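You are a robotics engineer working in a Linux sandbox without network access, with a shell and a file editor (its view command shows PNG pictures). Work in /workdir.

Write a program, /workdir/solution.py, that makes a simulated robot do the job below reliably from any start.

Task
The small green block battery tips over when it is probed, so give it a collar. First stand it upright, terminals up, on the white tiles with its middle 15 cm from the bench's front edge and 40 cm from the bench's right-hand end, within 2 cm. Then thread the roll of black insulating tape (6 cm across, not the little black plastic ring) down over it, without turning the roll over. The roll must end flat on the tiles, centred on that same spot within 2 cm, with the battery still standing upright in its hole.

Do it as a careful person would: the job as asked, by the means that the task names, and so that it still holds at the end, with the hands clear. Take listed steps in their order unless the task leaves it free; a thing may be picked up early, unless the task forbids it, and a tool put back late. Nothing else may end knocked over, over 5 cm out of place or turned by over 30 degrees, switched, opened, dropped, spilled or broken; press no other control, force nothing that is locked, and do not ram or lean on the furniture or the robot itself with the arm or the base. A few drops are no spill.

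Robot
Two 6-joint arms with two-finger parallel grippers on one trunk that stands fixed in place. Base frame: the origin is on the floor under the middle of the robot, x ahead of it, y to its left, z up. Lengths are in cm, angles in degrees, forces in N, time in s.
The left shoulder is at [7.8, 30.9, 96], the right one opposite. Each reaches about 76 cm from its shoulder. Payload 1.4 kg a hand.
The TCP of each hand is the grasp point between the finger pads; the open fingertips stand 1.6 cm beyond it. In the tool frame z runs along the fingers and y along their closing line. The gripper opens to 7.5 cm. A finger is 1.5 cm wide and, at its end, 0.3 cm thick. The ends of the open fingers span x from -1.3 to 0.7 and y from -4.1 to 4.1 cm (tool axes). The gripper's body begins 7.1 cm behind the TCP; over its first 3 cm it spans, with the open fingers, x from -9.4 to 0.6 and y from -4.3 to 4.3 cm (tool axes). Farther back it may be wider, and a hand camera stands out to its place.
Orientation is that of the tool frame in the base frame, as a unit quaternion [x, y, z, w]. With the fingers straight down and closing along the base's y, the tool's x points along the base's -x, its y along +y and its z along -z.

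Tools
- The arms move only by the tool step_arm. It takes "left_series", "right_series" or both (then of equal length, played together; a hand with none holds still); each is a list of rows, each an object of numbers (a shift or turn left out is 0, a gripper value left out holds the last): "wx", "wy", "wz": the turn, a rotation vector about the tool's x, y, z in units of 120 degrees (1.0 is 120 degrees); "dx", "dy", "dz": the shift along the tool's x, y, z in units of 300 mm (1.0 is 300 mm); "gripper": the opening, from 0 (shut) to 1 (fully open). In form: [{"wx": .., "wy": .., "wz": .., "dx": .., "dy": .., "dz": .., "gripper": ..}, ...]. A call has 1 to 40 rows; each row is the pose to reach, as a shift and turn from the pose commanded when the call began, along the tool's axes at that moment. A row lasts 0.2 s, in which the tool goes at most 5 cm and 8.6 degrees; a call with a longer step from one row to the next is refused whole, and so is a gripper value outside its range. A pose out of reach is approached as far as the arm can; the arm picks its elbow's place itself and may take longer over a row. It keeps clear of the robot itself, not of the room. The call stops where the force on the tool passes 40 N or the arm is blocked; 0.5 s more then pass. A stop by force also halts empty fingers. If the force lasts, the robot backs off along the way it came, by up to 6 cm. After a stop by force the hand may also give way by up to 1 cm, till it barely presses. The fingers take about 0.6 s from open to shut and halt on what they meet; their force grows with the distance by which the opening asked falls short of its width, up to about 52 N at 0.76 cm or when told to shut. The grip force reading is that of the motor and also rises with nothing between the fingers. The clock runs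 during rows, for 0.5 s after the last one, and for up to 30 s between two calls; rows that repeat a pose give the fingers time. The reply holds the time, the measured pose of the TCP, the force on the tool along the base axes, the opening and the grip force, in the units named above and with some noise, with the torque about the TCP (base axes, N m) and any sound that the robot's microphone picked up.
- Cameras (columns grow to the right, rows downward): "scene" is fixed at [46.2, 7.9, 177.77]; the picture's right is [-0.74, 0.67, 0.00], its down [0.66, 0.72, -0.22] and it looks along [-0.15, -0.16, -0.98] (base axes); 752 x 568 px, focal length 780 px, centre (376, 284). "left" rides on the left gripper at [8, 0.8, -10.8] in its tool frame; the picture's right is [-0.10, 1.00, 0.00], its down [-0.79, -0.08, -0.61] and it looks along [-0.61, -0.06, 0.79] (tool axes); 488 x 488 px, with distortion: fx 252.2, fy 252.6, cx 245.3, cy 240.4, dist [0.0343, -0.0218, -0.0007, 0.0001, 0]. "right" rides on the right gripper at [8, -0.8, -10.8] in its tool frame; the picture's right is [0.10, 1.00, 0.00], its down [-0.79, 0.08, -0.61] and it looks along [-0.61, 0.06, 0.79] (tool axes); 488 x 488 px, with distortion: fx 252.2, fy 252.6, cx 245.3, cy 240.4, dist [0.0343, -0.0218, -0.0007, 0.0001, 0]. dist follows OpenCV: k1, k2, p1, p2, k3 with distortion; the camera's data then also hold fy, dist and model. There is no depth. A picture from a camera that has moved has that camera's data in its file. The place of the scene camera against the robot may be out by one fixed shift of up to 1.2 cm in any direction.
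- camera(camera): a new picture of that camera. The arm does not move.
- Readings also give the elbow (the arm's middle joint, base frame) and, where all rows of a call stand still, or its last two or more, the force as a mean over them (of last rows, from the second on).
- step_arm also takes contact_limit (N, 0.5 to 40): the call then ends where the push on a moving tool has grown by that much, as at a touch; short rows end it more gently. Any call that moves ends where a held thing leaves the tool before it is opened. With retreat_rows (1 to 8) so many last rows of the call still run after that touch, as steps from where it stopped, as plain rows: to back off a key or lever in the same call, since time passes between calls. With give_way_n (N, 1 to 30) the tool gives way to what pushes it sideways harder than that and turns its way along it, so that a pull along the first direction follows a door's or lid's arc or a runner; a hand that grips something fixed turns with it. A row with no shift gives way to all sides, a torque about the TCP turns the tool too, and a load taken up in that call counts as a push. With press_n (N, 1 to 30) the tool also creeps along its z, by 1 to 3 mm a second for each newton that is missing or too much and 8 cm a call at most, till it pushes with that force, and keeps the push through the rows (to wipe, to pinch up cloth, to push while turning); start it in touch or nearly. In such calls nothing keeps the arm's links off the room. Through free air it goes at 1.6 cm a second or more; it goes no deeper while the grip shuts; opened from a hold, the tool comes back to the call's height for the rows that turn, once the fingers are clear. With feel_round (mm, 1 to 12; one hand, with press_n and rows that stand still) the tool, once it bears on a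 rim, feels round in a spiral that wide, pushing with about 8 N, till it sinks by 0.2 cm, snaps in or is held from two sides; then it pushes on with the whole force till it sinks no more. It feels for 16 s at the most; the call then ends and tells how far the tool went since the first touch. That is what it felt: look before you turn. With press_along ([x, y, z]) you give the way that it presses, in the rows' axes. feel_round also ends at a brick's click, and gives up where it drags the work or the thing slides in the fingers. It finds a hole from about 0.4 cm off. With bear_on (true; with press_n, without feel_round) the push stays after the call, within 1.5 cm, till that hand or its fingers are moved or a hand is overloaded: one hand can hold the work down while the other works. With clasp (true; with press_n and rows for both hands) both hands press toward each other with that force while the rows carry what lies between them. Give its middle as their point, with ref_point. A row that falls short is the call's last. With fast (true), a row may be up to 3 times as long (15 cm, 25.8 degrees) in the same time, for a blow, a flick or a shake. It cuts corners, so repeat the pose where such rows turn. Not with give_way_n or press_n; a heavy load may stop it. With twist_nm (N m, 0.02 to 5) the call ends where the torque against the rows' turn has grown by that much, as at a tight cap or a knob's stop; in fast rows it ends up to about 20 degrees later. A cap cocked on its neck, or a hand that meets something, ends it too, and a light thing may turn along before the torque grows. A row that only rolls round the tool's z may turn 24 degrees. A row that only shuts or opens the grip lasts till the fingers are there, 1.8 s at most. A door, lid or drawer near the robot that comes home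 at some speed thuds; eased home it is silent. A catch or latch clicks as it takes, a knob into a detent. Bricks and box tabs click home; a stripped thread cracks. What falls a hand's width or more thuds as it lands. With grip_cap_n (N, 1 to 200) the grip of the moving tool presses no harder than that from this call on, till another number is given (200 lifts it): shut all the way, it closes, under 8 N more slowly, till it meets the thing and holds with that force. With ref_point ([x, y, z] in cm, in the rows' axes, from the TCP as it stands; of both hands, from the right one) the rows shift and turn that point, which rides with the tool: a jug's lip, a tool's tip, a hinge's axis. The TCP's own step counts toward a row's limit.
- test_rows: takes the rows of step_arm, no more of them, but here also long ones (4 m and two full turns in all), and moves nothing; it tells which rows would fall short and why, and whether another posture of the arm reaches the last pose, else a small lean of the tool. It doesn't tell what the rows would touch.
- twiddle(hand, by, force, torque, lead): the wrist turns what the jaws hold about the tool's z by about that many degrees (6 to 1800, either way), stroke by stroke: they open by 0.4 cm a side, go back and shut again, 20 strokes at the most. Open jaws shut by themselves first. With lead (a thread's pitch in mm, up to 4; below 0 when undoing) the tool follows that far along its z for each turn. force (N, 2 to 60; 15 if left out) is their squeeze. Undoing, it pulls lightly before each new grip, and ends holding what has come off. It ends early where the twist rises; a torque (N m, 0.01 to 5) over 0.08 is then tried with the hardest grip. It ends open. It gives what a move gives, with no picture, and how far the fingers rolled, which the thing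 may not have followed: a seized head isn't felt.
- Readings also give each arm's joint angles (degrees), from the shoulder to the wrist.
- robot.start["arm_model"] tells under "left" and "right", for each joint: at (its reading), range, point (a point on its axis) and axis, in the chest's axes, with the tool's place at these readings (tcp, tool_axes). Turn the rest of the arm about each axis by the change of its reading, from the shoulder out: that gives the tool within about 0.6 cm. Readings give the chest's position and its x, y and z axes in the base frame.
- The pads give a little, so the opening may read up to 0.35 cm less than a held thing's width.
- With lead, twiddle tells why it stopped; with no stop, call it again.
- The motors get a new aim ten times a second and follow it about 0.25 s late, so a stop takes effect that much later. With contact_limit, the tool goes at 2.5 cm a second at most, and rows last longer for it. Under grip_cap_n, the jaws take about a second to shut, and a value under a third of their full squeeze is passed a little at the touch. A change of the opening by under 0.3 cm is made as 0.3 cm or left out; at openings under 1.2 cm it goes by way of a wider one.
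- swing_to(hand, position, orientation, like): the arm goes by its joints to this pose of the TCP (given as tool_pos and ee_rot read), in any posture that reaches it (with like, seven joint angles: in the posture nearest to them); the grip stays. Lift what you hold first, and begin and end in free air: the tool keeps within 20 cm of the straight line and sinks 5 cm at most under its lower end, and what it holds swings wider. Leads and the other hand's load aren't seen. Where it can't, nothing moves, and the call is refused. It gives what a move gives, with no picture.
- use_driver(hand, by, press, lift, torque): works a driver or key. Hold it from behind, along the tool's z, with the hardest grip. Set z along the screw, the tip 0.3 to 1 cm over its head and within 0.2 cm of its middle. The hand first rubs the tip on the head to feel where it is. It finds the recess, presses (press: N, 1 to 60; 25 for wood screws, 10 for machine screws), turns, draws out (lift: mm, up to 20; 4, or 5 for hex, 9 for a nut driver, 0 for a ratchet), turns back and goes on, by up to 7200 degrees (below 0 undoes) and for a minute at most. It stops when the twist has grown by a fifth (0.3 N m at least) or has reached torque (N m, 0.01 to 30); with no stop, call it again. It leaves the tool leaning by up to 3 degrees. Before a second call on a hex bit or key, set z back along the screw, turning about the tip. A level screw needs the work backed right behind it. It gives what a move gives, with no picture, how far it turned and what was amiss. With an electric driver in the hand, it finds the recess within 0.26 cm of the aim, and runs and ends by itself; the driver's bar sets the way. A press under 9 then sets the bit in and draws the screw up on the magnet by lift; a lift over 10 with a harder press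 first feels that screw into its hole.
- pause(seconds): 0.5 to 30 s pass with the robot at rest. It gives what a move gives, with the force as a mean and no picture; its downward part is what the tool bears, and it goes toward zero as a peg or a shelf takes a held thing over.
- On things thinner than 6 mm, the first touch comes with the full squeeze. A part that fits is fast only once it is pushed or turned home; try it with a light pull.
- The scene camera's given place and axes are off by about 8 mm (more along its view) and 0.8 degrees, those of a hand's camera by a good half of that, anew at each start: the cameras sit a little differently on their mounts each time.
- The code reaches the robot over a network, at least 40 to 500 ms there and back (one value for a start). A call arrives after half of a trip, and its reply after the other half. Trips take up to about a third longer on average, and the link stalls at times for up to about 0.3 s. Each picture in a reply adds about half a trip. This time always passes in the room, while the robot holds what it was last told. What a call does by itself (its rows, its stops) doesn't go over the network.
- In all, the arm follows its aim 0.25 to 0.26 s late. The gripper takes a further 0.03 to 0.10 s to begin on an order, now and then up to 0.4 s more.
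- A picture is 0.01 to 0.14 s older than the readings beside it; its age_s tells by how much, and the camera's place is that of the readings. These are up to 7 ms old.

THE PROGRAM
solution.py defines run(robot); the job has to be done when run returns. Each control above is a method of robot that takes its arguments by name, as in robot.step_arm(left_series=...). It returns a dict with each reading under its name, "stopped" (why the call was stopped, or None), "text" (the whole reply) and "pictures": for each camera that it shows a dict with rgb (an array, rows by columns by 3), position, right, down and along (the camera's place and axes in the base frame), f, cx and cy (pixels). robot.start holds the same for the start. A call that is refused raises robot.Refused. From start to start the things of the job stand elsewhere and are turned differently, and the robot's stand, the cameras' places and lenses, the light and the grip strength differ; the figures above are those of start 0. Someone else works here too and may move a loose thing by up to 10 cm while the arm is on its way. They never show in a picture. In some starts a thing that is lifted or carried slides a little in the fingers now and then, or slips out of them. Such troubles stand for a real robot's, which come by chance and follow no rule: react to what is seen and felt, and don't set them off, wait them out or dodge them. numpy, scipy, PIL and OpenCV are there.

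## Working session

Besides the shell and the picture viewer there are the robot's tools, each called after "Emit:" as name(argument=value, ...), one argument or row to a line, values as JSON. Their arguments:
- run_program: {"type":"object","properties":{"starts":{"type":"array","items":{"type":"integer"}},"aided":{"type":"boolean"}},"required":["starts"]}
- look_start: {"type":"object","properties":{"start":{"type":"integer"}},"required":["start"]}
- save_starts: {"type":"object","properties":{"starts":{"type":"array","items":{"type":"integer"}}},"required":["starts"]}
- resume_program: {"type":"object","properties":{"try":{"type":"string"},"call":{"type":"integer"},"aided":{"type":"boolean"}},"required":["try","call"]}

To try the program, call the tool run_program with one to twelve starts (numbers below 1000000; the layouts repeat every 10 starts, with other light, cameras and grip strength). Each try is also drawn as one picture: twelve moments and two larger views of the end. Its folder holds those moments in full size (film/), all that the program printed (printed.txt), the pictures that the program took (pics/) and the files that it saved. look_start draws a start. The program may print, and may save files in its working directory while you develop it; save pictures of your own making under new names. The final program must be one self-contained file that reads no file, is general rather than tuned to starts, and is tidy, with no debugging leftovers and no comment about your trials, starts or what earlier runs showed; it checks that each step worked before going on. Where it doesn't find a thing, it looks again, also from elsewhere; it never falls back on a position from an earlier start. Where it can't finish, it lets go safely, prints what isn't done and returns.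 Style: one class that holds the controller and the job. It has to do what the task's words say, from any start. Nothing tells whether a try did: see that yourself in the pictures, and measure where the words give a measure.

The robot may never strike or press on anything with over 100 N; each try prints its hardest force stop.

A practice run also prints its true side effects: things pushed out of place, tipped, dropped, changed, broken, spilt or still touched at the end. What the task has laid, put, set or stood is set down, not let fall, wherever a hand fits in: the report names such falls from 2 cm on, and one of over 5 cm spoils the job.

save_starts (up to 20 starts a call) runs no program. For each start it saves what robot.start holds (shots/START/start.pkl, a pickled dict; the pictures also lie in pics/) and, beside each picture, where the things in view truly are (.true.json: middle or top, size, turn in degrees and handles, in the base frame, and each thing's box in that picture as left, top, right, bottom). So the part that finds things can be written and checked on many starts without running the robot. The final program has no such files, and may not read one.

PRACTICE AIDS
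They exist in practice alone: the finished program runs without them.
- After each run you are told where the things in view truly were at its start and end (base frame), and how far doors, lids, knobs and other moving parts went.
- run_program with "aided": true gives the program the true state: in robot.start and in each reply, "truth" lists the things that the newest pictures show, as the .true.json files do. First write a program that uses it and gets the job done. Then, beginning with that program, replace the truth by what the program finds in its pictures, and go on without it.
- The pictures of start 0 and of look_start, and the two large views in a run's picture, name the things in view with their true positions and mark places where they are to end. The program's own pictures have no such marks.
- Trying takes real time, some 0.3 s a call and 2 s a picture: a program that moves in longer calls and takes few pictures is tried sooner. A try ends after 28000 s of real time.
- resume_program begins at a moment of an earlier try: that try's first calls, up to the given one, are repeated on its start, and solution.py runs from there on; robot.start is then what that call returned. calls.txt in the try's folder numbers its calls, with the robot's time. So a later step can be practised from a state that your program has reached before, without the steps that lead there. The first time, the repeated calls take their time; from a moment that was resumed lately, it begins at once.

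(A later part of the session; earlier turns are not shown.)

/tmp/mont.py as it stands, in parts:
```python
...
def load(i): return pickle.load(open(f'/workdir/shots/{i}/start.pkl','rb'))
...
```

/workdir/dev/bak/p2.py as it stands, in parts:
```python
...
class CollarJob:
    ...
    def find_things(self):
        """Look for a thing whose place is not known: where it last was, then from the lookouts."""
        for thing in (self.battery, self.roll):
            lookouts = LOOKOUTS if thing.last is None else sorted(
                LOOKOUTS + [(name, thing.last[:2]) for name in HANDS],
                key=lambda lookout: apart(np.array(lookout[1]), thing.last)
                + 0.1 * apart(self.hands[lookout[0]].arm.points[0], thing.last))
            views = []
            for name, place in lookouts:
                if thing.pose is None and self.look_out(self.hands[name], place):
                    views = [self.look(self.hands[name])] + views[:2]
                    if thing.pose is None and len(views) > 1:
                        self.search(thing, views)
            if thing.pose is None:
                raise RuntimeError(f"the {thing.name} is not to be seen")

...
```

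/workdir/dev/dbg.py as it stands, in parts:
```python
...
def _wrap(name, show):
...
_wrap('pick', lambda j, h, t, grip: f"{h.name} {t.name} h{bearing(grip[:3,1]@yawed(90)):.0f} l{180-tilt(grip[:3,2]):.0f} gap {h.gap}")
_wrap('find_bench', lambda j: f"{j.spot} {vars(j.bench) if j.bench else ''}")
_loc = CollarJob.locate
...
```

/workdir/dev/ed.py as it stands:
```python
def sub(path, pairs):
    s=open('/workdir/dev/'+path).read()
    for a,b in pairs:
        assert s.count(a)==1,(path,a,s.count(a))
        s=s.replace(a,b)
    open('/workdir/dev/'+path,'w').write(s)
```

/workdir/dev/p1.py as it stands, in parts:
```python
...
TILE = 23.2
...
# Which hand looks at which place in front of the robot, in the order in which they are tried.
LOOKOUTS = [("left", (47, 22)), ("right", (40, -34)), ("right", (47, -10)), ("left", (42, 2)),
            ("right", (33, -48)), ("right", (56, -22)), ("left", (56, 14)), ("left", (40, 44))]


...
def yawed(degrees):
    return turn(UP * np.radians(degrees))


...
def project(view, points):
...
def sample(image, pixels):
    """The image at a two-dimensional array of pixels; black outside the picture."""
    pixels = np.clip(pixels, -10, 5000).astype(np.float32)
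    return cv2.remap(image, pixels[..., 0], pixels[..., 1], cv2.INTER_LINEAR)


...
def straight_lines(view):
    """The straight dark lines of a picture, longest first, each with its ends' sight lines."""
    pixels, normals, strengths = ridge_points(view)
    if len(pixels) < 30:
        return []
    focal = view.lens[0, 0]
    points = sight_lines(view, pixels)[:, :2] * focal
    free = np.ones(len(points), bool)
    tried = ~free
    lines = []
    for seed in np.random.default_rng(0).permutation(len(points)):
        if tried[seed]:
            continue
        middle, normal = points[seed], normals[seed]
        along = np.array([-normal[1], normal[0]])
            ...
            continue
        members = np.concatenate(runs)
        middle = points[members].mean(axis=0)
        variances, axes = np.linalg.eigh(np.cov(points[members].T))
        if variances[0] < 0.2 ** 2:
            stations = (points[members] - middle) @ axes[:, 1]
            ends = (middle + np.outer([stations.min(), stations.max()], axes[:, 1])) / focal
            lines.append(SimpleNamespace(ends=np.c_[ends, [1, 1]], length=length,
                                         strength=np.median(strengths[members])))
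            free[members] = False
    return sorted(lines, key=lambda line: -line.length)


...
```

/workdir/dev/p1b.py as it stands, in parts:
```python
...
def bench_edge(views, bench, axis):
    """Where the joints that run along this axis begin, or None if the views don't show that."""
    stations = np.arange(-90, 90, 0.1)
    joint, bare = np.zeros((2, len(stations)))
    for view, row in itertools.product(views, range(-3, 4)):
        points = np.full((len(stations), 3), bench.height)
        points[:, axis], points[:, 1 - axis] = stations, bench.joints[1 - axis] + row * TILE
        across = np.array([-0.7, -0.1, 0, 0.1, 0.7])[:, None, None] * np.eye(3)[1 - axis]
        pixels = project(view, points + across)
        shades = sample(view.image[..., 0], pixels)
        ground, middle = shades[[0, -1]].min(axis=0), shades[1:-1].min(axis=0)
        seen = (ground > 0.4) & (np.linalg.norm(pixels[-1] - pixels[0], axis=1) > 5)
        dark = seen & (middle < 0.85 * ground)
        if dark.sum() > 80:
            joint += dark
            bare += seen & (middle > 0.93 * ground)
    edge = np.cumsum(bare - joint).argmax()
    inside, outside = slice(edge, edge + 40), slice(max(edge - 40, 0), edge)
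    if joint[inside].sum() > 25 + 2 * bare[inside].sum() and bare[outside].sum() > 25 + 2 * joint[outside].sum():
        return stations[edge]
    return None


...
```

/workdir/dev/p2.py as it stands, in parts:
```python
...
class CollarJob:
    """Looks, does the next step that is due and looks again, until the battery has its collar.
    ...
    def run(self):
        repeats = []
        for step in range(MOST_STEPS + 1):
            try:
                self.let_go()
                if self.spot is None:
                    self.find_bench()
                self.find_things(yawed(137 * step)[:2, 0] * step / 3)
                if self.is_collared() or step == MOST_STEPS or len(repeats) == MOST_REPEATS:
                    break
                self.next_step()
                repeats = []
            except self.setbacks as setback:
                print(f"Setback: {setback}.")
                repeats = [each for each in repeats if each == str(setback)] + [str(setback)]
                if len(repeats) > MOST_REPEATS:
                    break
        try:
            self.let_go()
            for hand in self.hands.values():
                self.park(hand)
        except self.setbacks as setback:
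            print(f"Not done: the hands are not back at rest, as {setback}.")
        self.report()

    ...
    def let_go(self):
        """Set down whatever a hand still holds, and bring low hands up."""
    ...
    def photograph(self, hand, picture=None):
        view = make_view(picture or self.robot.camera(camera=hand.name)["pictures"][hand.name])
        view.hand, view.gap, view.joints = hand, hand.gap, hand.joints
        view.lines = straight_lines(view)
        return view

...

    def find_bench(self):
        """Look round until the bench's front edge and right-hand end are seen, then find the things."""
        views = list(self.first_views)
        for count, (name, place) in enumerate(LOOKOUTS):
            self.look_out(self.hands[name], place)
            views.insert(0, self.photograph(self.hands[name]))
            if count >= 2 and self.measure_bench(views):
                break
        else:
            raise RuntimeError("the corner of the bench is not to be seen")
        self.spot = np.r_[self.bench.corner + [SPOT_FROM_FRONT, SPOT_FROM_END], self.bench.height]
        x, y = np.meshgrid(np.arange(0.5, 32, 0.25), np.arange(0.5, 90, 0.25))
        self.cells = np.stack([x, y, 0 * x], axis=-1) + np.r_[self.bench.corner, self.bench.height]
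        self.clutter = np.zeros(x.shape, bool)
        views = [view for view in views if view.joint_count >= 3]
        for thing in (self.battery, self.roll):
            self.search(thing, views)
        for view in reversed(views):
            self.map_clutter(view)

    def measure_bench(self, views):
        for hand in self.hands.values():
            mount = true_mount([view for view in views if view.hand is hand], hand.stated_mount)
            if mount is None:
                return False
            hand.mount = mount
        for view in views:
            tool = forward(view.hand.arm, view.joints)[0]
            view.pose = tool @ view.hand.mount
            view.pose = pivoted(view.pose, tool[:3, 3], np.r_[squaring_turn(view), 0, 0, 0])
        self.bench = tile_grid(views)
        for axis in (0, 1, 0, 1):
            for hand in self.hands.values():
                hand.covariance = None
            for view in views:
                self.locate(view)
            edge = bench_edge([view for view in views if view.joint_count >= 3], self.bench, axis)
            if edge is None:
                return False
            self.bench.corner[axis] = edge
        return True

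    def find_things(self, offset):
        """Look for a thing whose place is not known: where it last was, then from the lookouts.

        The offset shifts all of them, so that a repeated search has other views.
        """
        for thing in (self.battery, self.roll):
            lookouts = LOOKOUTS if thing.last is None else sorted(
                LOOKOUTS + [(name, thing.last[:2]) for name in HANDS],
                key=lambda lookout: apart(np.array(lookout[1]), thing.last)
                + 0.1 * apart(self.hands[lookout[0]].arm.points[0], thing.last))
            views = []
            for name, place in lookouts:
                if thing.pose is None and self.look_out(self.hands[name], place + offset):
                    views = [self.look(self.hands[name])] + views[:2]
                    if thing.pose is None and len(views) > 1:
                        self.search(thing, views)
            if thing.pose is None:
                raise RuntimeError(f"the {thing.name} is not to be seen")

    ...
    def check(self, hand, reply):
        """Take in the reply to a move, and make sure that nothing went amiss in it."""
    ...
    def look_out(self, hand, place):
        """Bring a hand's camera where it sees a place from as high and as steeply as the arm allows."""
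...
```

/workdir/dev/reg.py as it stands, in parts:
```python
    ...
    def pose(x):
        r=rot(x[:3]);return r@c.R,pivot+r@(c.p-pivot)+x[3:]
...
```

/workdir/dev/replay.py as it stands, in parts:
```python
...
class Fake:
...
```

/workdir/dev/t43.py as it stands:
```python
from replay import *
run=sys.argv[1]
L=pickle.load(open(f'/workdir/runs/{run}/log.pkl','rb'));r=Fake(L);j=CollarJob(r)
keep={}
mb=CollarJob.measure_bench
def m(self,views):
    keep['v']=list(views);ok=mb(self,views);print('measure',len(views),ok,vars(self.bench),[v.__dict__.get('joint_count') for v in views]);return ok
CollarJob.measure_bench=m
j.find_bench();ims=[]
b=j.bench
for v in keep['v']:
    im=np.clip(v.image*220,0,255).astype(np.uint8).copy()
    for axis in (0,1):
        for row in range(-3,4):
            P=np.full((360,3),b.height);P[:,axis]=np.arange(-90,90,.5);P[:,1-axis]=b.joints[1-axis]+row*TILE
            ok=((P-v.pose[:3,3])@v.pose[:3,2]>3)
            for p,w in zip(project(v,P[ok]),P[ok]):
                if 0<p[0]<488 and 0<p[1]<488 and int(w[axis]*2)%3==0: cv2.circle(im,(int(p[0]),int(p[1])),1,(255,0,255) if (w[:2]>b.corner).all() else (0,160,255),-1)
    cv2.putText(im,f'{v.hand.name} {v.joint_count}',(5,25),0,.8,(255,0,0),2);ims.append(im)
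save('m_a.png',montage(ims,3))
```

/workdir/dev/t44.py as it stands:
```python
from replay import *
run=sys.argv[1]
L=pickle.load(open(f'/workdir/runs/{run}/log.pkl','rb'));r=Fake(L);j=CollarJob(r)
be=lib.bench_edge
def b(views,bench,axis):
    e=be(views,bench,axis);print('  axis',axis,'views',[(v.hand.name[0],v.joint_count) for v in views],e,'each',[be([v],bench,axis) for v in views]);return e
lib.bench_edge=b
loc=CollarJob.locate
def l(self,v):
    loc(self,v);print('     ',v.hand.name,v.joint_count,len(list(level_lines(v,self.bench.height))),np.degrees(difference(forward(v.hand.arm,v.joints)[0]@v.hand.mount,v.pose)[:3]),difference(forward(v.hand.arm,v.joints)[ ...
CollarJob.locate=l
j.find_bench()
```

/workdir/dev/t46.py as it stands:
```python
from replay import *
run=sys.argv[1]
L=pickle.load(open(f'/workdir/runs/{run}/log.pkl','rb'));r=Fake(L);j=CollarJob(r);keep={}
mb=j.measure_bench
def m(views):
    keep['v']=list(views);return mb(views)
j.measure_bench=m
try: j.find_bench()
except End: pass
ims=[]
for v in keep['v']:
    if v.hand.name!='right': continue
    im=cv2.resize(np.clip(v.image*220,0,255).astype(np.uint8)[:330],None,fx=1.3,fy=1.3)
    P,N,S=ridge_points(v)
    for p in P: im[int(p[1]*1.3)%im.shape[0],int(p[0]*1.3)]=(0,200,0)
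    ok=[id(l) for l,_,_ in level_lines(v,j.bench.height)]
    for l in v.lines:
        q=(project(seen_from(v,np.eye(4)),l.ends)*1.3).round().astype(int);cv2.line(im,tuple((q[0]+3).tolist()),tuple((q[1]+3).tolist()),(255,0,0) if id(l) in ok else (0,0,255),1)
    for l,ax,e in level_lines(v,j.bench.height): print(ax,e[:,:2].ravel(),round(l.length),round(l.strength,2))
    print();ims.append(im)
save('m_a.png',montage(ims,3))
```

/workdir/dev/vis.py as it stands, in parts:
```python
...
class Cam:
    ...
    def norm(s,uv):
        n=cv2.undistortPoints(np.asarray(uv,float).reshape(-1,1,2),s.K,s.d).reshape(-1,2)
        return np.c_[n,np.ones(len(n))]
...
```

```bash
cd /workdir/dev; for f in p1 p1b p2; do cp $f.py bak/${f}_c9b.py; done; python - <<'E'
from ed import sub
sub('p1.py',[
('''    """The straight dark lines of a picture, longest first, each with its ends' sight lines."""
''','''    """The straight dark lines of a picture, longest first, with their ends' sight lines and their darkness."""
'''),
('''    focal = view.lens[0, 0]
    points = sight_lines''','''    sharpness = 3 * np.percentile(np.hypot(*np.gradient(view.image[..., 0])), 99.8)    # blur makes lines fainter
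    focal = view.lens[0, 0]
    points = sight_lines'''),
("strength=np.median(strengths[members])))","strength=np.median(strengths[members]) / sharpness))"),
('''LOOKOUTS = [("left", (47, 22)), ("right", (40, -34)), ("right", (47, -10)), ("left", (42, 2)),
            ("right", (33, -48)), ("right", (56, -22)), ("left", (56, 14)), ("left", (40, 44))]
''','''LOOKOUTS = [("left", (47, 22)), ("right", (44, -42)), ("right", (38, -34)), ("right", (47, -10)), ("left", (42, 2)),
            ("right", (33, -50)), ("right", (56, -26)), ("left", (56, 14)), ("left", (40, 44))]
'''),
])
sub('p1b.py',[
("axis=1) > 5)","axis=1) > 7)"),
])
sub('p2.py',[
('''                self.let_go()
                if self.spot is None:
                    self.find_bench()
                self.find_things(yawed(137 * step)[:2, 0] * step / 3)
''','''                self.let_go()
                offset = yawed(137 * step)[:2, 0] * step / 3    # of the lookouts, so that a new search has new views
                if self.spot is None:
                    self.find_bench(offset)
                self.find_things(offset)
'''),
('''    def find_bench(self):''','''    def find_bench(self, offset):'''),
('''            self.look_out(self.hands[name], place)
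            views.insert(0, self.photograph(self.hands[name]))
            if count >= 2 and self.measure_bench(views):
                break
''','''            if self.look_out(self.hands[name], place + offset):
                views.insert(0, self.photograph(self.hands[name]))
                if count >= 3 and self.measure_bench(views):
                    break
'''),
('''    def measure_bench(self, views):
''','''    def measure_bench(self, views):
        """Find the cameras' mounts, the tiles and the bench's corner; true if two views agree on its end."""
'''),
('''            edge = bench_edge([view for view in views if view.joint_count >= 3], self.bench, axis)
            if edge is None:
                return False
            self.bench.corner[axis] = edge
        return True
''','''            located = [view for view in views if view.joint_count >= 3]
            edge = bench_edge(located, self.bench, axis)
            if edge is None:
                return False
            self.bench.corner[axis] = edge
        ends = [bench_edge([view], self.bench, 1) for view in located]
        return sum(end is not None and abs(end - edge) < 0.6 for end in ends) >= 2
'''),
('''        """Look for a thing whose place is not known: where it last was, then from the lookouts.

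        The offset shifts all of them, so that a repeated search has other views.
        """
''','''        """Look for a thing whose place is not known: where it last was, then from the lookouts."""
'''),
])
sub('dbg.py',[("_wrap('find_bench', lambda j:","_wrap('find_bench', lambda j, o:")])
E
./build.sh dbg.py; cat > t45.py <<'E'
# the bench measure on recorded first views (any order of calls)
from replay import *
import glob
def bench_views(L):
    r=Fake(L);j=CollarJob(r);views=list(j.first_views)
    for n,k,q in L[1:]:
        if n=='step_arm' or len(views)>=int(os.environ.get('N',5)): break
        h=j.hands[k.get('hand') or k.get('camera') or 'left']
        if n=='camera': views.insert(0,j.photograph(h,q['pictures'][h.name]))
        else: j.check(h,q)
    return j,views
if __name__=='__main__':
  for d in sorted(sum([glob.glob(f'/workdir/runs/{p}_start*') for p in sys.argv[1:]],[])):
    j,views=bench_views(pickle.load(open(d+'/log.pkl','rb')));ok=j.measure_bench(views);b=j.bench
    f=lambda e:'  - ' if e is None else f'{e:4.1f}'
    print(d[-3:],int(ok),b.height,*[v.joint_count for v in views],'x',*[f(None if (e:=bench_edge([v],b,0)) is None else e-b.corner[0]) for v in views],'y',*[f(None if (e:=bench_edge([v],b,1)) is None else e-b.corner[1]) for v in views],((b.joints-b.corner)%TILE))
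E
python t45.py 009 012 013 014
```

```text
210 1 79.75 6 3 4 5 4 x  0.0 -0.3  0.2 -0.3 -0.4 y   -   0.0   -    -   0.0 [3.6 3. ]
211 0 79.5 6 4 6 6 3 x  0.0  0.0  0.0   -    -  y   -   0.0   -    -    -  [3.4 3. ]
212 0 79.5 6 4 4 6 5 x  0.1   -    -   0.0 -0.7 y   -   0.0   -    -    -  [3.5 3. ]
213 0 79.5 6 3 5 5 3 x  0.0 -0.8  0.2  0.1 -0.7 y   -   0.0   -    -    -  [3.6 3. ]
214 0 79.5 6 5 6 4 4 x  0.2  0.1 -1.0   -  -0.5 y   -   0.0   -    -    -  [3.6 3. ]
215 0 79.25 6 4 5 5 5 x  0.1  0.1   -  -0.3 -0.2 y   -   0.0   -    -    -  [3.5 3. ]
216 0 79.5 5 3 5 6 7 x  0.1  0.0   -   0.0 -0.2 y   -   0.0   -    -    -  [3.5 3. ]
217 1 79.75 5 3 5 5 4 x   -  -0.1  0.1  0.0 -0.1 y   -   0.0   -    -   0.0 [3.5 3. ]
218 0 79.75 5 4 5 5 5 x   -    -    -  -0.1 -0.6 y   -   0.0   -    -    -  [3.5 3. ]
219 0 79.5 5 4 6 8 3 x  0.2  0.0  0.2   -  -0.2 y   -   0.0   -    -    -  [3.6 3. ]
217 1 79.75 5 4 5 5 4 x   -  -0.1  0.1  0.0 -0.1 y   -   0.0   -    -   0.0 [3.5 3. ]
420 1 79.5 6 3 5 4 5 x -0.1 -0.6  0.1  0.0 -0.2 y   -   0.0   -    -   0.0 [3.5 3. ]
421 0 79.75 6 3 5 6 3 x  0.1  0.1  0.2   -  -0.2 y   -   0.0   -    -    -  [3.5 3. ]
422 0 79.5 6 4 6 5 5 x   -    -    -  -0.1 -0.5 y   -   0.0   -    -    -  [3.4 3. ]
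423 0 79.25 6 3 5 4 4 x -0.1 -1.1  0.1  0.0 -0.1 y   -   0.0   -    -    -  [3.5 3. ]
424 0 79.5 6 4 6 5 3 x  0.2  0.1 -0.7   -  -0.8 y   -   0.0   -    -    -  [3.6 3. ]
425 0 79.25 6 4 5 5 5 x  0.2  0.2   -   0.0 -0.1 y   -   0.0   -    -    -  [3.6 3. ]
426 0 79.5 6 4 5 6 5 x  0.1  0.1  0.1 -1.1 -0.1 y   -   0.0 18.3   -    -  [3.5 3. ]
427 1 79.25 5 4 5 4 5 x  0.1 -0.2  0.1 -0.2  0.0 y   -   0.0   -    -   0.0 [3.5 3. ]
428 0 79.75 5 4 5 4 5 x   -    -    -   0.0  0.0 y   -   0.0   -    -    -  [3.5 3. ]
429 0 79.5 5 4 6 4 5 x   -  -0.1   -  -1.2 -0.2 y   -   0.0   -    -    -  [3.6 3. ]
430 1 79.75 6 3 5 4 4 x  0.1 -1.0  0.2  0.0  0.0 y   -   0.0   -    -   0.0 [3.6 3. ]
217 1 79.75 5 4 4 5 4 x   -  -0.1  0.1  0.0 -0.1 y   -   0.0   -    -   0.0 [3.5 3. ]
427 1 79.25 5 4 5 4 5 x  0.1 -0.1  0.1 -0.2  0.0 y   -   0.0   -    -   0.0 [3.5 3. ]
431 0 79.5 5 3 5 7 4 x  0.0  0.0  0.0 -0.7 -0.5 y   -   0.0   -    -    -  [3.4 3. ]
432 0 79.25 6 4 5 5 5 x  0.1   -    -   0.0 -0.3 y   -   0.0   -    -    -  [3.5 2.9]
433 0 79.5 6 3 5 4 4 x -0.2 -0.7  0.0  0.0 -1.5 y   -   0.0   -    -    -  [3.5 3. ]
437 1 79.75 5 4 4 4 4 x   -  -0.1  0.1  0.0 -0.1 y   -   0.0   -    -   0.0 [3.5 3. ]
447 1 79.75 5 4 5 5 5 x   -  -0.1  0.1  0.0 -0.1 y   -   0.0   -    -   0.0 [3.5 3. ]
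457 1 79.75 4 4 5 6 5 x   -   0.0  0.1  0.0 -0.1 y   -   0.0   -    -   0.0 [3.5 3. ]
217 1 79.75 5 3 5 5 4 x   -  -0.1  0.1  0.0 -0.1 y   -   0.0   -    -   0.0 [3.5 3. ]
460 1 79.5 6 3 5 5 5 x  0.0 -0.7  0.2 -0.3 -0.1 y   -   0.0   -    -   0.0 [3.6 3. ]
461 0 79.75 6 4 5 5 3 x  0.0  0.0  0.0   -  -0.4 y   -   0.0   -    -    -  [3.4 3. ]
462 0 79.25 6 4 4 6 5 x   -    -    -   0.0 -0.3 y   -   0.0   -    -    -  [3.5 2.9]
463 0 79.5 6 3 5 3 4 x -0.1 -0.9  0.0 -0.1 -0.9 y   -   0.0   -    -    -  [3.5 3. ]
464 0 79.5 6 4 6 1 4 x  0.1  0.0 -1.0   -  -0.4 y   -   0.0   -    -    -  [3.5 3. ]
465 0 79.25 6 4 4 4 4 x  0.1  0.1   -  -0.1 -0.2 y   -   0.0   -    -    -  [3.5 3. ]
466 0 79.5 6 4 5 5 5 x  0.1  0.1   -    -  -0.2 y   -   0.0   -    -    -  [3.5 3. ]
467 1 79.5 5 4 5 5 5 x  0.1 -0.2  0.1  0.0 -0.1 y   -   0.0   -    -   0.0 [3.5 3. ]
468 1 79.75 5 4 6 5 5 x   -    -    -   0.0  0.0 y   -  -0.1   -    -   0.0 [3.5 2.9]
469 0 79.5 5 4 6 3 4 x   -   0.1   -  -0.8 -0.1 y   -   0.0 18.2   -    -  [3.6 3. ]
475 0 79.0 6 4 5 5 4 x  0.2  0.1   -  -0.2 -0.2 y   -   0.0   -    -    -  [3.5 3. ]
```

```bash
cd /workdir/dev; python - <<'E'
from ed import sub
sub('p1b.py',[
('''        pixels = project(view, points + across)
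        shades = sample(view.image[..., 0], pixels)
''','''        shades = sample(view.image[..., 0], project(view, points + across))
'''),
("(np.linalg.norm(pixels[-1] - pixels[0], axis=1) > 7)","(np.linalg.norm(points - view.pose[:3, 3], axis=1) < 50)"),
("or None if the views don't show that.","or None if the views don't show that from near by."),
])
E
./build.sh dbg.py; python t45.py 008 009 012 013 014 | awk '{print $1,$2,$(NF-6),$(NF-5),$(NF-4),$(NF-3),$(NF-2),$(NF-1),$NF}' | paste - - -; sed -i 's/j.find_bench()/j.find_bench(np.zeros(2))/' t21.py t43.py t44.py t46.py; grep -n "find_bench" *.py | grep -v "^lib\|^p2\|^mis_tmp" | cut -c1-120
```

```text
audit.py:6:    spot=np.array(re.search(r'\[(.*?)\] find_bench \[(.*?)\]',[t for t in T if 'find_bench' in t][-1])[2].spl
dbg.py:25:_wrap('find_bench', lambda j, o: f"{j.spot} {vars(j.bench) if j.bench else ''}")
t12.py:14:    t0=time.time();j.find_bench();t1=time.time()
t13.py:16:    j.find_bench()
t21.py:6:    j.find_bench(np.zeros(2));i=len(r.log)
t30.py:5:    L=pickle.load(open(f'/workdir/runs/009_start{210+s}/log.pkl','rb'));r=Fake(L);j=CollarJob(r);j.find_bench()
t31.py:8:    j.find_bench()
t43.py:9:j.find_bench(np.zeros(2));ims=[]
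t44.py:12:j.find_bench(np.zeros(2))
t46.py:8:try: j.find_bench(np.zeros(2))
t47.py:10:    try: j.find_bench()Traceback (most recent call last):
  File "/workdir/dev/t45.py", line 16, in <module>
    print(d[-3:],int(ok),b.height,*[v.joint_count for v in views],'x',*[f(None if (e:=bench_edge([v],b,0)) is None else e-b.corner[0]) for v in views],'y',*[f(None if (e:=bench_edge([v],b,1)) is None else e-b.corner[1]) for v in views],((b.joints-b.corner)%TILE))
                         ^^^^^^^^
AttributeError: 'NoneType' object has no attribute 'height'
```

Emit:
run_program(
  starts=[464,470,471,472,473,474,476,477,478,479,485],
  aided=true,
)

```text
start 464: the program ran to its end; ended at 148 s after 80 calls; force stops 0; side effects: none; picture: runs/015_start464/film.png
truly, at the start (base frame, cm): green block battery middle [51.9, 15.5, 82.0], turned -53.0 degrees; tiled bench top [83.8, 25.5, 79.6], turned -90.0 degrees; insulating tape middle [46.6, -4.1, 80.5], turned -75.0 degrees; black plastic ring middle [56.6, 22.6, 80.0], turned -90.0 degrees
truly, at the end (base frame, cm): green block battery middle [54.9, -9.3, 82.0], turned -61.0 degrees; tiled bench top [83.8, 25.5, 79.6], turned -90.0 degrees; insulating tape middle [55.0, -9.5, 80.5], turned -77.0 degrees; black plastic ring middle [56.6, 22.6, 80.0], turned -90.0 degrees
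truly, parts that move: multimeter range dial turns from -120 (shut) to 80 (open) degrees: 0 at the start, 0 to 0 on the way, 0 at the end
Setback: the roll of tape is no longer as it was.
Done: the battery stands on its spot, with the roll flat around it.

start 470: the program ran to its end; ended at 217 s after 100 calls; force stops 0; side effects: none; picture: runs/015_start470/film.png
truly, at the start (base frame, cm): green block battery middle [45.4, 1.9, 82.0], turned 59.0 degrees; tiled bench top [83.8, 35.5, 79.6], turned -90.0 degrees; insulating tape middle [43.2, -19.6, 80.5], turned -95.0 degrees; black test lead middle [68.8, -20.8, 79.9]; blue test lead middle [71.5, -21.3, 79.9]; black plastic ring middle [56.6, 7.4, 80.0], turned -90.0 degrees
truly, at the end (base frame, cm): green block battery middle [54.6, 0.8, 82.0], turned 61.0 degrees; tiled bench top [83.8, 35.5, 79.6], turned -90.0 degrees; insulating tape middle [54.5, 0.8, 80.5], turned -84.0 degrees
truly, parts that move: multimeter range dial turns from -120 (shut) to 80 (open) degrees: 0 at the start, 0 to 0 on the way, 0 at the end; multimeter zero knob turns from -90 (shut) to 90 (open) degrees: -60 at the start, -60 to -60 on the way, -60 at the end
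Setback: the roll of tape is no longer as it was.
Done: the battery stands on its spot, with the roll flat around it.

start 471: the program ran to its end; ended at 166 s after 85 calls; force stops 0; side effects: none; picture: runs/015_start471/film.png
truly, at the start (base frame, cm): green block battery middle [43.3, 22.8, 82.0], turned -79.0 degrees; insulating tape middle [56.6, 4.9, 80.5], turned 99.0 degrees; black plastic ring middle [51.6, 29.6, 80.0], turned -90.0 degrees
truly, at the end (base frame, cm): green block battery middle [49.8, -4.0, 82.0], turned -91.0 degrees; tiled bench top [78.8, 30.5, 79.6], turned -90.0 degrees; insulating tape middle [49.8, -4.0, 80.5], turned 98.0 degrees; black plastic ring middle [51.6, 29.6, 80.0], turned -90.0 degrees; black test lead middle [63.8, -25.8, 79.9]; blue test lead middle [66.5, -26.3, 79.9]
truly, parts that move: multimeter range dial turns from -120 (shut) to 80 (open) degrees: 0 at the start, 0 to 0 on the way, 0 at the end; multimeter zero knob turns from -90 (shut) to 90 (open) degrees: -60 at the start, -60 to -60 on the way, -60 at the end
Setback: the roll of tape is no longer as it was.
Done: the battery stands on its spot, with the roll flat around it.

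start 472: the program ran to its end; ended at 185 s after 87 calls; force stops 0; side effects: none; picture: runs/015_start472/film.png
truly, at the start (base frame, cm): green block battery middle [40.5, 6.6, 82.0], turned -177.0 degrees; insulating tape middle [34.3, -8.2, 80.5], turned -59.0 degrees; black plastic ring middle [40.4, 12.0, 80.0], turned -90.0 degrees; black test probe middle [58.3, 0.1, 80.2], turned 91.0 degrees; black test lead middle [58.8, -30.8, 79.9]; red test probe middle [61.9, -1.4, 80.2], turned 87.0 degrees; blue test lead middle [61.5, -31.3, 79.9]
truly, at the end (base frame, cm): green block battery middle [44.9, -9.1, 82.0], turned -180.0 degrees; tiled bench top [73.8, 25.5, 79.6], turned -90.0 degrees; insulating tape middle [44.9, -9.0, 80.5], turned -61.0 degrees; black plastic ring middle [40.4, 12.0, 80.0], turned -90.0 degrees; black test lead middle [58.8, -30.8, 79.9]; blue test lead middle [61.5, -31.3, 79.9]; soldering iron cord middle [62.3, 45.3, 80.5]
truly, parts that move: multimeter range dial turns from -120 (shut) to 80 (open) degrees: 0 at the start, 0 to 0 on the way, 0 at the end; multimeter zero knob turns from -90 (shut) to 90 (open) degrees: -60 at the start, -60 to -60 on the way, -60 at the end
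Setback: the roll of tape is no longer as it was.
Done: the battery stands on its spot, with the roll flat around it.

start 473: the program ran to its end; ended at 165 s after 76 calls; force stops 0; side effects: none; picture: runs/015_start473/film.png
truly, at the start (base frame, cm): green block battery middle [42.6, 25.2, 82.0], turned -49.0 degrees; insulating tape middle [53.0, -13.5, 80.5], turned 96.0 degrees; black plastic ring middle [49.8, 22.0, 80.0], turned -90.0 degrees; black test lead middle [68.8, -20.8, 79.9]
truly, at the end (base frame, cm): green block battery middle [54.8, 1.0, 82.0], turned -50.0 degrees; tiled bench top [83.8, 35.5, 79.6], turned -90.0 degrees; insulating tape middle [54.7, 1.0, 80.5], turned 100.0 degrees; black plastic ring middle [49.8, 22.0, 80.0], turned -90.0 degrees
truly, parts that move: multimeter range dial turns from -120 (shut) to 80 (open) degrees: 0 at the start, 0 to 0 on the way, 0 at the end; multimeter zero knob turns from -90 (shut) to 90 (open) degrees: -60 at the start, -60 to -60 on the way, -60 at the end; desoldering pump plunger slides from 0 (shut) to 85 (open) mm: -0 at the start, -0 to -0 on the way, -0 at the end
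Done: the battery stands on its spot, with the roll flat around it.

start 474: the program ran to its end; ended at 148 s after 73 calls; force stops 0; side effects: none; picture: runs/015_start474/film.png
truly, at the start (base frame, cm): green block battery middle [51.9, 15.5, 82.0], turned -53.0 degrees; tiled bench top [83.8, 25.5, 79.6], turned -90.0 degrees; insulating tape middle [46.6, -4.1, 80.5], turned -75.0 degrees; black test probe middle [68.3, 0.1, 80.2], turned 91.0 degrees; black plastic ring middle [56.6, 22.6, 80.0], turned -90.0 degrees
truly, at the end (base frame, cm): green block battery middle [54.7, -9.2, 82.0], turned -60.0 degrees; tiled bench top [83.8, 25.5, 79.6], turned -90.0 degrees; insulating tape middle [54.7, -9.1, 80.5], turned -75.0 degrees; black plastic ring middle [56.6, 22.6, 80.0], turned -90.0 degrees
truly, parts that move: multimeter range dial turns from -120 (shut) to 80 (open) degrees: 0 at the start, 0 to 0 on the way, 0 at the end
Done: the battery stands on its spot, with the roll flat around it.

start 476: the program ran to its end; ended at 177 s after 82 calls; force stops 4, the hardest at 40 N; side effects: none; picture: runs/015_start476/film.png
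truly, at the start (base frame, cm): green block battery middle [45.4, 27.3, 82.0], turned -86.0 degrees; insulating tape middle [41.7, 9.0, 80.5], turned 104.0 degrees; black plastic ring middle [51.6, 31.7, 80.0], turned -90.0 degrees; black test probe middle [63.3, 5.1, 80.2], turned 91.0 degrees
truly, at the end (base frame, cm): green block battery middle [49.5, -4.1, 82.0], turned -89.0 degrees; tiled bench top [78.8, 30.5, 79.6], turned -90.0 degrees; insulating tape middle [49.7, -4.1, 80.5], turned 104.0 degrees; black plastic ring middle [51.6, 31.7, 80.0], turned -90.0 degrees; black test lead middle [63.8, -25.8, 79.9]; blue test lead middle [66.5, -26.3, 79.9]
truly, parts that move: multimeter range dial turns from -120 (shut) to 80 (open) degrees: 0 at the start, 0 to 0 on the way, 0 at the end; multimeter zero knob turns from -90 (shut) to 90 (open) degrees: -60 at the start, -60 to -60 on the way, -60 at the end
Setback: the left arm was stopped: stopped in row 11 (left hand): the force on the tool passed its limit at 40 N (the readings are from after the stop); the commanded pose is now the measured one.
Setback: the left arm was stopped: stopped in row 8 (left hand): the force on the tool passed its limit at 40 N (the readings are from after the stop); the commanded pose is now the measured one.
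Setback: the left arm was stopped: stopped in row 8 (left hand): the force on the tool passed its limit at 40 N (the readings are from after the stop); the commanded pose is now the measured one.
Setback: the left arm was stopped: stopped in row 6 (left hand): the force on the tool passed its limit at 40 N (the readings are from after the stop); the commanded pose is now the measured one.
Done: the battery stands on its spot, with the roll flat around it.

start 477: the program ran to its end; ended at 141 s after 79 calls; force stops 0; side effects: none; picture: runs/015_start477/film.png
truly, at the start (base frame, cm): green block battery middle [56.0, 4.5, 82.0], turned 17.0 degrees; tiled bench top [78.8, 35.5, 79.6], turned -90.0 degrees; insulating tape middle [54.6, -11.6, 80.5], turned 153.0 degrees; black plastic ring middle [51.6, 16.0, 80.0], turned -90.0 degrees; black test lead middle [63.8, -20.8, 79.9]; black test probe middle [63.3, 10.1, 80.2], turned 91.0 degrees; blue test lead middle [66.5, -21.3, 79.9]; red test probe middle [66.9, 8.6, 80.2], turned 87.0 degrees
truly, at the end (base frame, cm): green block battery middle [49.8, 1.0, 82.0], turned 1.0 degrees; tiled bench top [78.8, 35.5, 79.6], turned -90.0 degrees; insulating tape middle [49.8, 1.0, 80.5], turned 153.0 degrees; black plastic ring middle [51.6, 16.0, 80.0], turned -90.0 degrees; black test lead middle [63.8, -20.8, 79.9]
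truly, parts that move: multimeter range dial turns from -120 (shut) to 80 (open) degrees: 0 at the start, 0 to 0 on the way, 0 at the end; multimeter zero knob turns from -90 (shut) to 90 (open) degrees: -60 at the start, -60 to -60 on the way, -60 at the end; multimeter needle turns from -3 (shut) to 96 (open) degrees: -0 at the start, -0 to -0 on the way, -0 at the end; desoldering pump plunger slides from 0 (shut) to 85 (open) mm: -0 at the start, -0 to -0 on the way, -0 at the end
Setback: the battery is no longer as it was.
Done: the battery stands on its spot, with the roll flat around it.

start 478: the program ran to its end; ended at 118 s after 68 calls; force stops 0; side effects: none; picture: runs/015_start478/film.png
truly, at the start (base frame, cm): green block battery middle [32.9, 2.8, 82.0], turned -7.0 degrees; insulating tape middle [39.6, -11.1, 80.5], turned 120.0 degrees; black plastic ring middle [51.4, 17.0, 80.0], turned -90.0 degrees; black test lead middle [58.8, -25.8, 79.9]; black test probe middle [58.3, 5.1, 80.2], turned 91.0 degrees; blue test lead middle [61.5, -26.3, 79.9]; red test probe middle [61.9, 3.6, 80.2], turned 87.0 degrees
truly, at the end (base frame, cm): green block battery middle [44.9, -4.1, 82.0], turned -15.0 degrees; tiled bench top [73.8, 30.5, 79.6], turned -90.0 degrees; insulating tape middle [44.9, -4.1, 80.5], turned 120.0 degrees; black plastic ring middle [51.4, 17.0, 80.0], turned -90.0 degrees; black test lead middle [58.8, -25.8, 79.9]; blue test lead middle [61.5, -26.3, 79.9]; soldering iron cord middle [62.3, 50.3, 80.5]
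truly, parts that move: multimeter range dial turns from -120 (shut) to 80 (open) degrees: 0 at the start, 0 to 0 on the way, 0 at the end; multimeter zero knob turns from -90 (shut) to 90 (open) degrees: -60 at the start, -60 to -60 on the way, -60 at the end
Done: the battery stands on its spot, with the roll flat around it.

start 479: the program ran to its end; ended at 178 s after 87 calls; force stops 0; side effects: none; picture: runs/015_start479/film.png
truly, at the start (base frame, cm): green block battery middle [45.2, 32.5, 82.0], turned 127.0 degrees; tiled bench top [78.8, 35.5, 79.6], turned -90.0 degrees; insulating tape middle [44.2, 9.0, 80.5], turned 102.0 degrees; black plastic ring middle [51.6, 36.5, 80.0], turned -90.0 degrees; black test probe middle [63.3, 10.1, 80.2], turned 91.0 degrees
truly, at the end (base frame, cm): green block battery middle [49.5, 1.1, 82.0], turned 133.0 degrees; tiled bench top [78.8, 35.5, 79.6], turned -90.0 degrees; insulating tape middle [49.4, 0.9, 80.5], turned 104.0 degrees; black plastic ring middle [51.6, 36.5, 80.0], turned -90.0 degrees; black test lead middle [63.8, -20.8, 79.9]
truly, parts that move: multimeter range dial turns from -120 (shut) to 80 (open) degrees: 0 at the start, 0 to 0 on the way, 0 at the end; multimeter zero knob turns from -90 (shut) to 90 (open) degrees: -60 at the start, -60 to -60 on the way, -60 at the end
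Setback: the roll of tape is no longer as it was.
Done: the battery stands on its spot, with the roll flat around it.

start 485: the program ran to its end; ended at 153 s after 75 calls; force stops 0; side effects: none; picture: runs/015_start485/film.png
truly, at the start (base frame, cm): green block battery middle [51.4, 10.5, 82.0], turned -84.0 degrees; tiled bench top [78.8, 25.5, 79.6], turned -90.0 degrees; insulating tape middle [45.2, 6.8, 80.5], turned 72.0 degrees; black plastic ring middle [51.6, 30.3, 80.0], turned -90.0 degrees; black test probe middle [63.3, 0.1, 80.2], turned 91.0 degrees
truly, at the end (base frame, cm): green block battery middle [49.8, -9.0, 82.0], turned -103.0 degrees; tiled bench top [78.8, 25.5, 79.6], turned -90.0 degrees; insulating tape middle [49.8, -9.0, 80.5], turned 72.0 degrees; black plastic ring middle [51.6, 30.3, 80.0], turned -90.0 degrees; black test lead middle [63.8, -30.8, 79.9]; blue test lead middle [66.5, -31.3, 79.9]
truly, parts that move: multimeter range dial turns from -120 (shut) to 80 (open) degrees: 0 at the start, 0 to 0 on the way, 0 at the end; multimeter zero knob turns from -90 (shut) to 90 (open) degrees: -60 at the start, -60 to -60 on the way, -60 at the end
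Done: the battery stands on its spot, with the roll flat around it.
```

```bash
cd /workdir/dev; python audit.py 015; cut -c1-170 ../runs/015_start476/trace.txt | head -50; python - <<'E'
import pickle
L=pickle.load(open('/workdir/runs/015_start476/log.pkl','rb'))
for i,(n,k,q) in enumerate(L):
    if n in('step_arm','swing_to') and i>12 and i<50: print(i,n,len(k.get('left_series',[])),q['left_tool_pos'],q['left_finger_gap'],q['left_contact_force'],q['left_wrist_torque'],q['left_joint angles'],(q['stopped'] or '')[:18])
E
```

```text
464 81 [ 0.1 -0.  -0.2] ['43:R moved 8.4'] []
470 101 [ 0.   0.1 -0.2] ['45:R moved 9.3'] []
471 86 [-0.1  0.2  0.1] ['41:R moved 9.5'] []
472 88 [ 0.2  0.2 -0.4] ['50:R moved 6.7'] []
473 77 [ 0.1  0.  -0.2] ['27:B slid 0.4@3.1', '49:R slid 0.3@6.2'] []
474 74 [ 0.1  0.1 -0.2] [] []
476 83 [ 0.  -0.2 -0.2] [] []
477 80 [-0.  -0.5  0.1] [] []
478 69 [-0.1 -0.2  0.1] [] []
479 88 [ 0.  -0.  -0.2] ['44:R moved 6.8'] []
485 76 [ 0.2 -0.  -0.4] [] []
[13] find_bench [49.7 -4.3 79.5] {'height': np.float64(79.5), 'joints': array([15.1,  5.1]), 'corner': array([ 34.7, -44.3])}
[18] look l n4 d0.40/0.9 B [-4.26 31.41  2.26] t0 y94 R [-7.97 13.09  0.96] t0 y-0
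[20] settle miss [-0.05  0.01 -0.08] 0.5
[21] look l n2 d0.07/0.1 B [-4.37 31.42  2.24] t0 y94 R [-7.97 13.09  0.96] t0 y-0
[22] settle miss [-0.01  0.   -0.06] 0.3
[23] look l n3 d0.21/0.1 B [-4.24 31.41  2.23] t0 y95 R [-7.97 13.09  0.96] t0 y-0
[23] settle miss [ 0.07  0.02 -0.01] 0.5
[26] look l n3 d0.12/0.1 B held [-4.38 31.44  3.62] t0.9 in[ 0.15 -0.01  1.12] R [-7.97 13.09  0.96] t0 y-0
[26] pick left battery h5 l28 gap 2.57
[27] carry miss [-0.02  0.05  1.5 ]
[28] look l n3 d0.45/1.0 B held [-0.03  0.42  3.5 ] t1.5 in[ 0.17 -0.01  1.09] R [-7.97 13.09  0.96] t0 y-0
[29] settle miss [0.03 0.11 0.12] 0.2
[30] look l n3 d0.03/0.0 B held [-0.    0.1   3.06] t1.1 in[ 0.2  -0.01  1.1 ] R [-7.97 13.09  0.96] t0 y-0
[32] look l n3 d0.03/0.1 B held [-0.08  0.    2.36] t0.6 in[ 0.21 -0.01  1.08] R [-7.97 13.09  0.96] t0 y-0
[36] look l n3 d0.56/0.2 B [-0.1   0.05  2.26] t0 y91 R [-7.97 13.09  0.96] t0 y-0
[48] look l n3 d0.21/0.2 B [-0.1   0.05  2.26] t0 y91 R [-7.9  13.12  0.96] t0 y-0
[53] look r n4 d0.08/0.7 B [-0.1   0.05  2.26] t0 y91 R [-7.95 13.12  0.95] t0 y-0
[55] settle miss [ 0.02 -0.08 -0.14] 0.1
[56] look r n3 d0.04/0.1 B [-0.1   0.05  2.26] t0 y91 R [-7.95 13.12  0.96] t0 y-0
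[58] settle miss [ 0.    0.05 -0.  ] 0.3
[59] look r n2 d0.09/0.1 B [-0.1   0.05  2.26] t0 y91 R [-7.96 13.11  0.98] t0 y-0
[59] settle miss [ 0.04 -0.02 -0.06] 0.3
[62] look r n3 d0.05/0.2 B [-0.1   0.05  2.26] t0 y91 R held [-8.11 12.92  2.04] t0.4 in[0.15 0.01 1.13]
[62] pick right roll of tape h45 l20 gap 6.11
[63] carry miss [-0.06 -0.01 -0.04]
[64] look r n4 d0.25/0.3 B [-0.14  0.08  2.26] t0 y91 R held [-0.22  0.15  6.97] t0.1 in[0.15 0.01 1.13]
[65] settle miss [-0.01 -0.07  0.  ] 0.1
[66] look r n4 d0.03/0.0 B [-0.14  0.08  2.27] t0 y91 R held [-0.18  0.02  6.69] t0.1 in[0.15 0.01 1.13]
[67] settle miss [-0.05 -0.05  0.03] 0.2
[68] look r n4 d0.02/0.0 B [-0.14  0.08  2.27] t0 y91 R held [-0.17  0.01  5.91] t0.2 in[0.15 0.01 1.13]
[70] look r n4 d0.02/0.1 B [-0.14  0.08  2.27] t0 y91 R held [-0.16 -0.04  4.44] t0.3 in[0.15 0.01 1.13]
[71] settle miss [-0.02 -0.03 -0.06] 0.4
[72] look r n4 d0.03/0.1 B [-0.14  0.08  2.27] t0 y91 R held [-0.16  0.06  3.42] t0.3 in[0.15 0.01 1.13]
[74] settle miss [0.03 0.03 0.14] 0.3
[75] look r n3 d0.04/0.1 B [-0.14  0.08  2.27] t0 y91 R held [-0.12  0.1   2.26] t0.3 in[0.13 0.01 1.14]
[77] look r n3 d0.06/0.0 B [-0.14  0.08  2.27] t0 y91 R held [-0.    0.05  0.98] t0.4 in[0.15 0.01 1.13]
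[81] look r n4 d0.09/0.1 B [-0.14  0.08  2.27] t0 y91 R [0.01 0.04 0.94] t0 y0
13 swing_to 0 [43.99, 22.4, 100.32] 7.49 [-3.7, 1.3, -0.1] [-0.03, 0.0, -0.02] [11.2, 27.0, 0.0, 64.8, 77.6, 89.8, 0.0] 
15 swing_to 0 [45.03, 26.87, 91.7] 7.49 [7.0, -1.3, 0.7] [0.0, 0.09, -0.12] [6.4, 9.2, 0.0, 112.2, 27.0, 96.9, 10.0] 
18 step_arm 2 [44.97, 26.97, 91.65] 5.31 [3.3, -0.9, -0.1] [-0.01, 0.04, -0.04] [6.2, 9.1, 0.0, 112.3, 27.0, 96.8, 10.0] 
19 step_arm 13 [45.18, 26.94, 88.0] 5.31 [-0.2, -1.4, 1.6] [0.01, 0.05, 0.03] [6.0, 12.0, 0.0, 118.1, 17.5, 96.2, 9.9] 
21 step_arm 10 [45.21, 26.89, 83.92] 5.31 [0.5, -1.1, 2.0] [0.02, 0.06, 0.02] [5.8, 16.8, 0.0, 122.9, 7.8, 95.5, 9.7] 
23 step_arm 2 [45.2, 26.9, 83.9] 2.57 [-0.3, -1.3, 2.3] [0.02, 0.05, 0.06] [5.8, 16.8, 0.0, 122.9, 7.8, 95.5, 9.7] 
24 step_arm 10 [45.11, 26.92, 85.36] 2.57 [0.2, -0.3, -3.4] [-0.02, -0.06, -0.01] [5.8, 14.8, 0.0, 121.5, 11.3, 95.6, 9.6] 
26 step_arm 40 [48.9, -5.85, 85.58] 2.57 [-5.8, 6.1, -1.1] [-0.1, 0.01, -0.01] [42.6, 54.3, 0.0, 55.5, 44.6, 108.4, 39.6] 
28 step_arm 6 [49.14, -5.96, 85.16] 2.57 [-6.0, 5.6, -0.8] [0.02, -0.06, -0.02] [42.0, 55.6, 0.0, 53.8, 45.3, 107.2, 40.1] 
30 step_arm 6 [49.12, -6.08, 84.42] 2.57 [-4.2, 3.2, 0.5] [0.0, 0.02, 0.04] [42.0, 57.3, 0.0, 52.1, 46.3, 106.7, 40.3] 
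32 step_arm 4 [49.23, -6.21, 84.46] 5.28 [-2.0, 0.2, 0.7] [0.03, 0.01, 0.0] [42.0, 57.6, 0.0, 51.4, 46.6, 106.6, 40.4] 
33 step_arm 21 [48.81, -5.72, 90.4] 5.28 [6.3, -6.5, 0.9] [0.02, 0.08, -0.02] [41.7, 62.5, 0.0, 27.7, 68.1, 106.1, 40.4] 
34 step_arm 2 [48.78, -5.72, 90.39] 7.49 [1.3, 0.2, -1.3] [-0.03, -0.01, -0.01] [41.8, 62.3, 0.0, 28.1, 68.0, 106.1, 40.4] 
36 step_arm 4 [48.78, -5.73, 90.41] 7.49 [1.0, -0.7, -1.4] [0.0, 0.06, 0.04] [41.8, 62.3, 0.0, 28.0, 68.0, 106.1, 40.4] 
37 step_arm 11 [47.18, -4.35, 84.66] 7.49 [3.5, -4.3, -1.5] [-0.01, -0.09, 0.0] [41.8, 70.4, 0.0, 24.0, 73.4, 106.1, 40.4] stopped in row 11 
38 step_arm 4 [47.15, -4.36, 84.55] 7.49 [5.5, -5.7, -1.5] [-0.04, 0.0, 0.0] [41.9, 70.6, 0.0, 23.9, 73.4, 106.1, 40.4] 
39 step_arm 13 [46.7, -4.1, 82.32] 7.49 [-6.1, 6.0, -1.2] [-0.05, -0.04, 0.0] [41.9, 71.4, 0.0, 27.1, 71.3, 105.8, 40.1] stopped in row 8 (
40 step_arm 4 [46.81, -4.19, 83.05] 7.49 [7.9, -6.4, 1.2] [0.02, 0.08, 0.03] [41.9, 71.1, 0.0, 26.1, 72.2, 105.8, 40.1] 
41 step_arm 20 [46.42, -4.09, 83.01] 7.49 [4.9, -4.9, 0.1] [-0.04, 0.04, 0.0] [42.0, 71.1, 0.0, 26.2, 72.8, 105.4, 39.7] stopped in row 8 (
42 step_arm 4 [46.83, -4.47, 83.1] 7.49 [8.9, -6.4, -0.3] [-0.01, 0.06, -0.01] [42.0, 71.3, 0.0, 25.6, 71.9, 105.4, 39.7] 
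43 step_arm 19 [46.27, -3.97, 82.65] 7.49 [-10.4, 9.1, -1.4] [-0.13, 0.03, 0.01] [42.0, 71.9, 0.0, 25.4, 73.6, 105.4, 40.0] stopped in row 6 (
44 step_arm 4 [46.63, -4.26, 83.14] 7.49 [-2.4, 1.7, -0.2] [-0.05, -0.02, 0.05] [42.0, 72.0, 0.0, 24.2, 73.6, 105.4, 39.9] 
45 step_arm 22 [47.0, -4.53, 93.08] 7.49 [0.8, 1.4, -0.6] [-0.19, -0.23, -0.08] [41.9, 60.5, 0.0, 24.8, 75.6, 105.3, 39.1] 
46 step_arm 2 [47.01, -4.52, 93.06] 7.49 [-2.3, 2.3, -0.4] [-0.21, -0.21, 0.02] [41.9, 60.6, 0.0, 24.6, 75.7, 105.3, 39.1] 
48 swing_to 0 [28.22, 35.78, 100.5] 7.49 [4.8, 0.9, 3.9] [0.04, 0.07, 0.01] [-11.5, -2.3, 0.0, 100.8, 78.6, 91.3, -10.9] 
```

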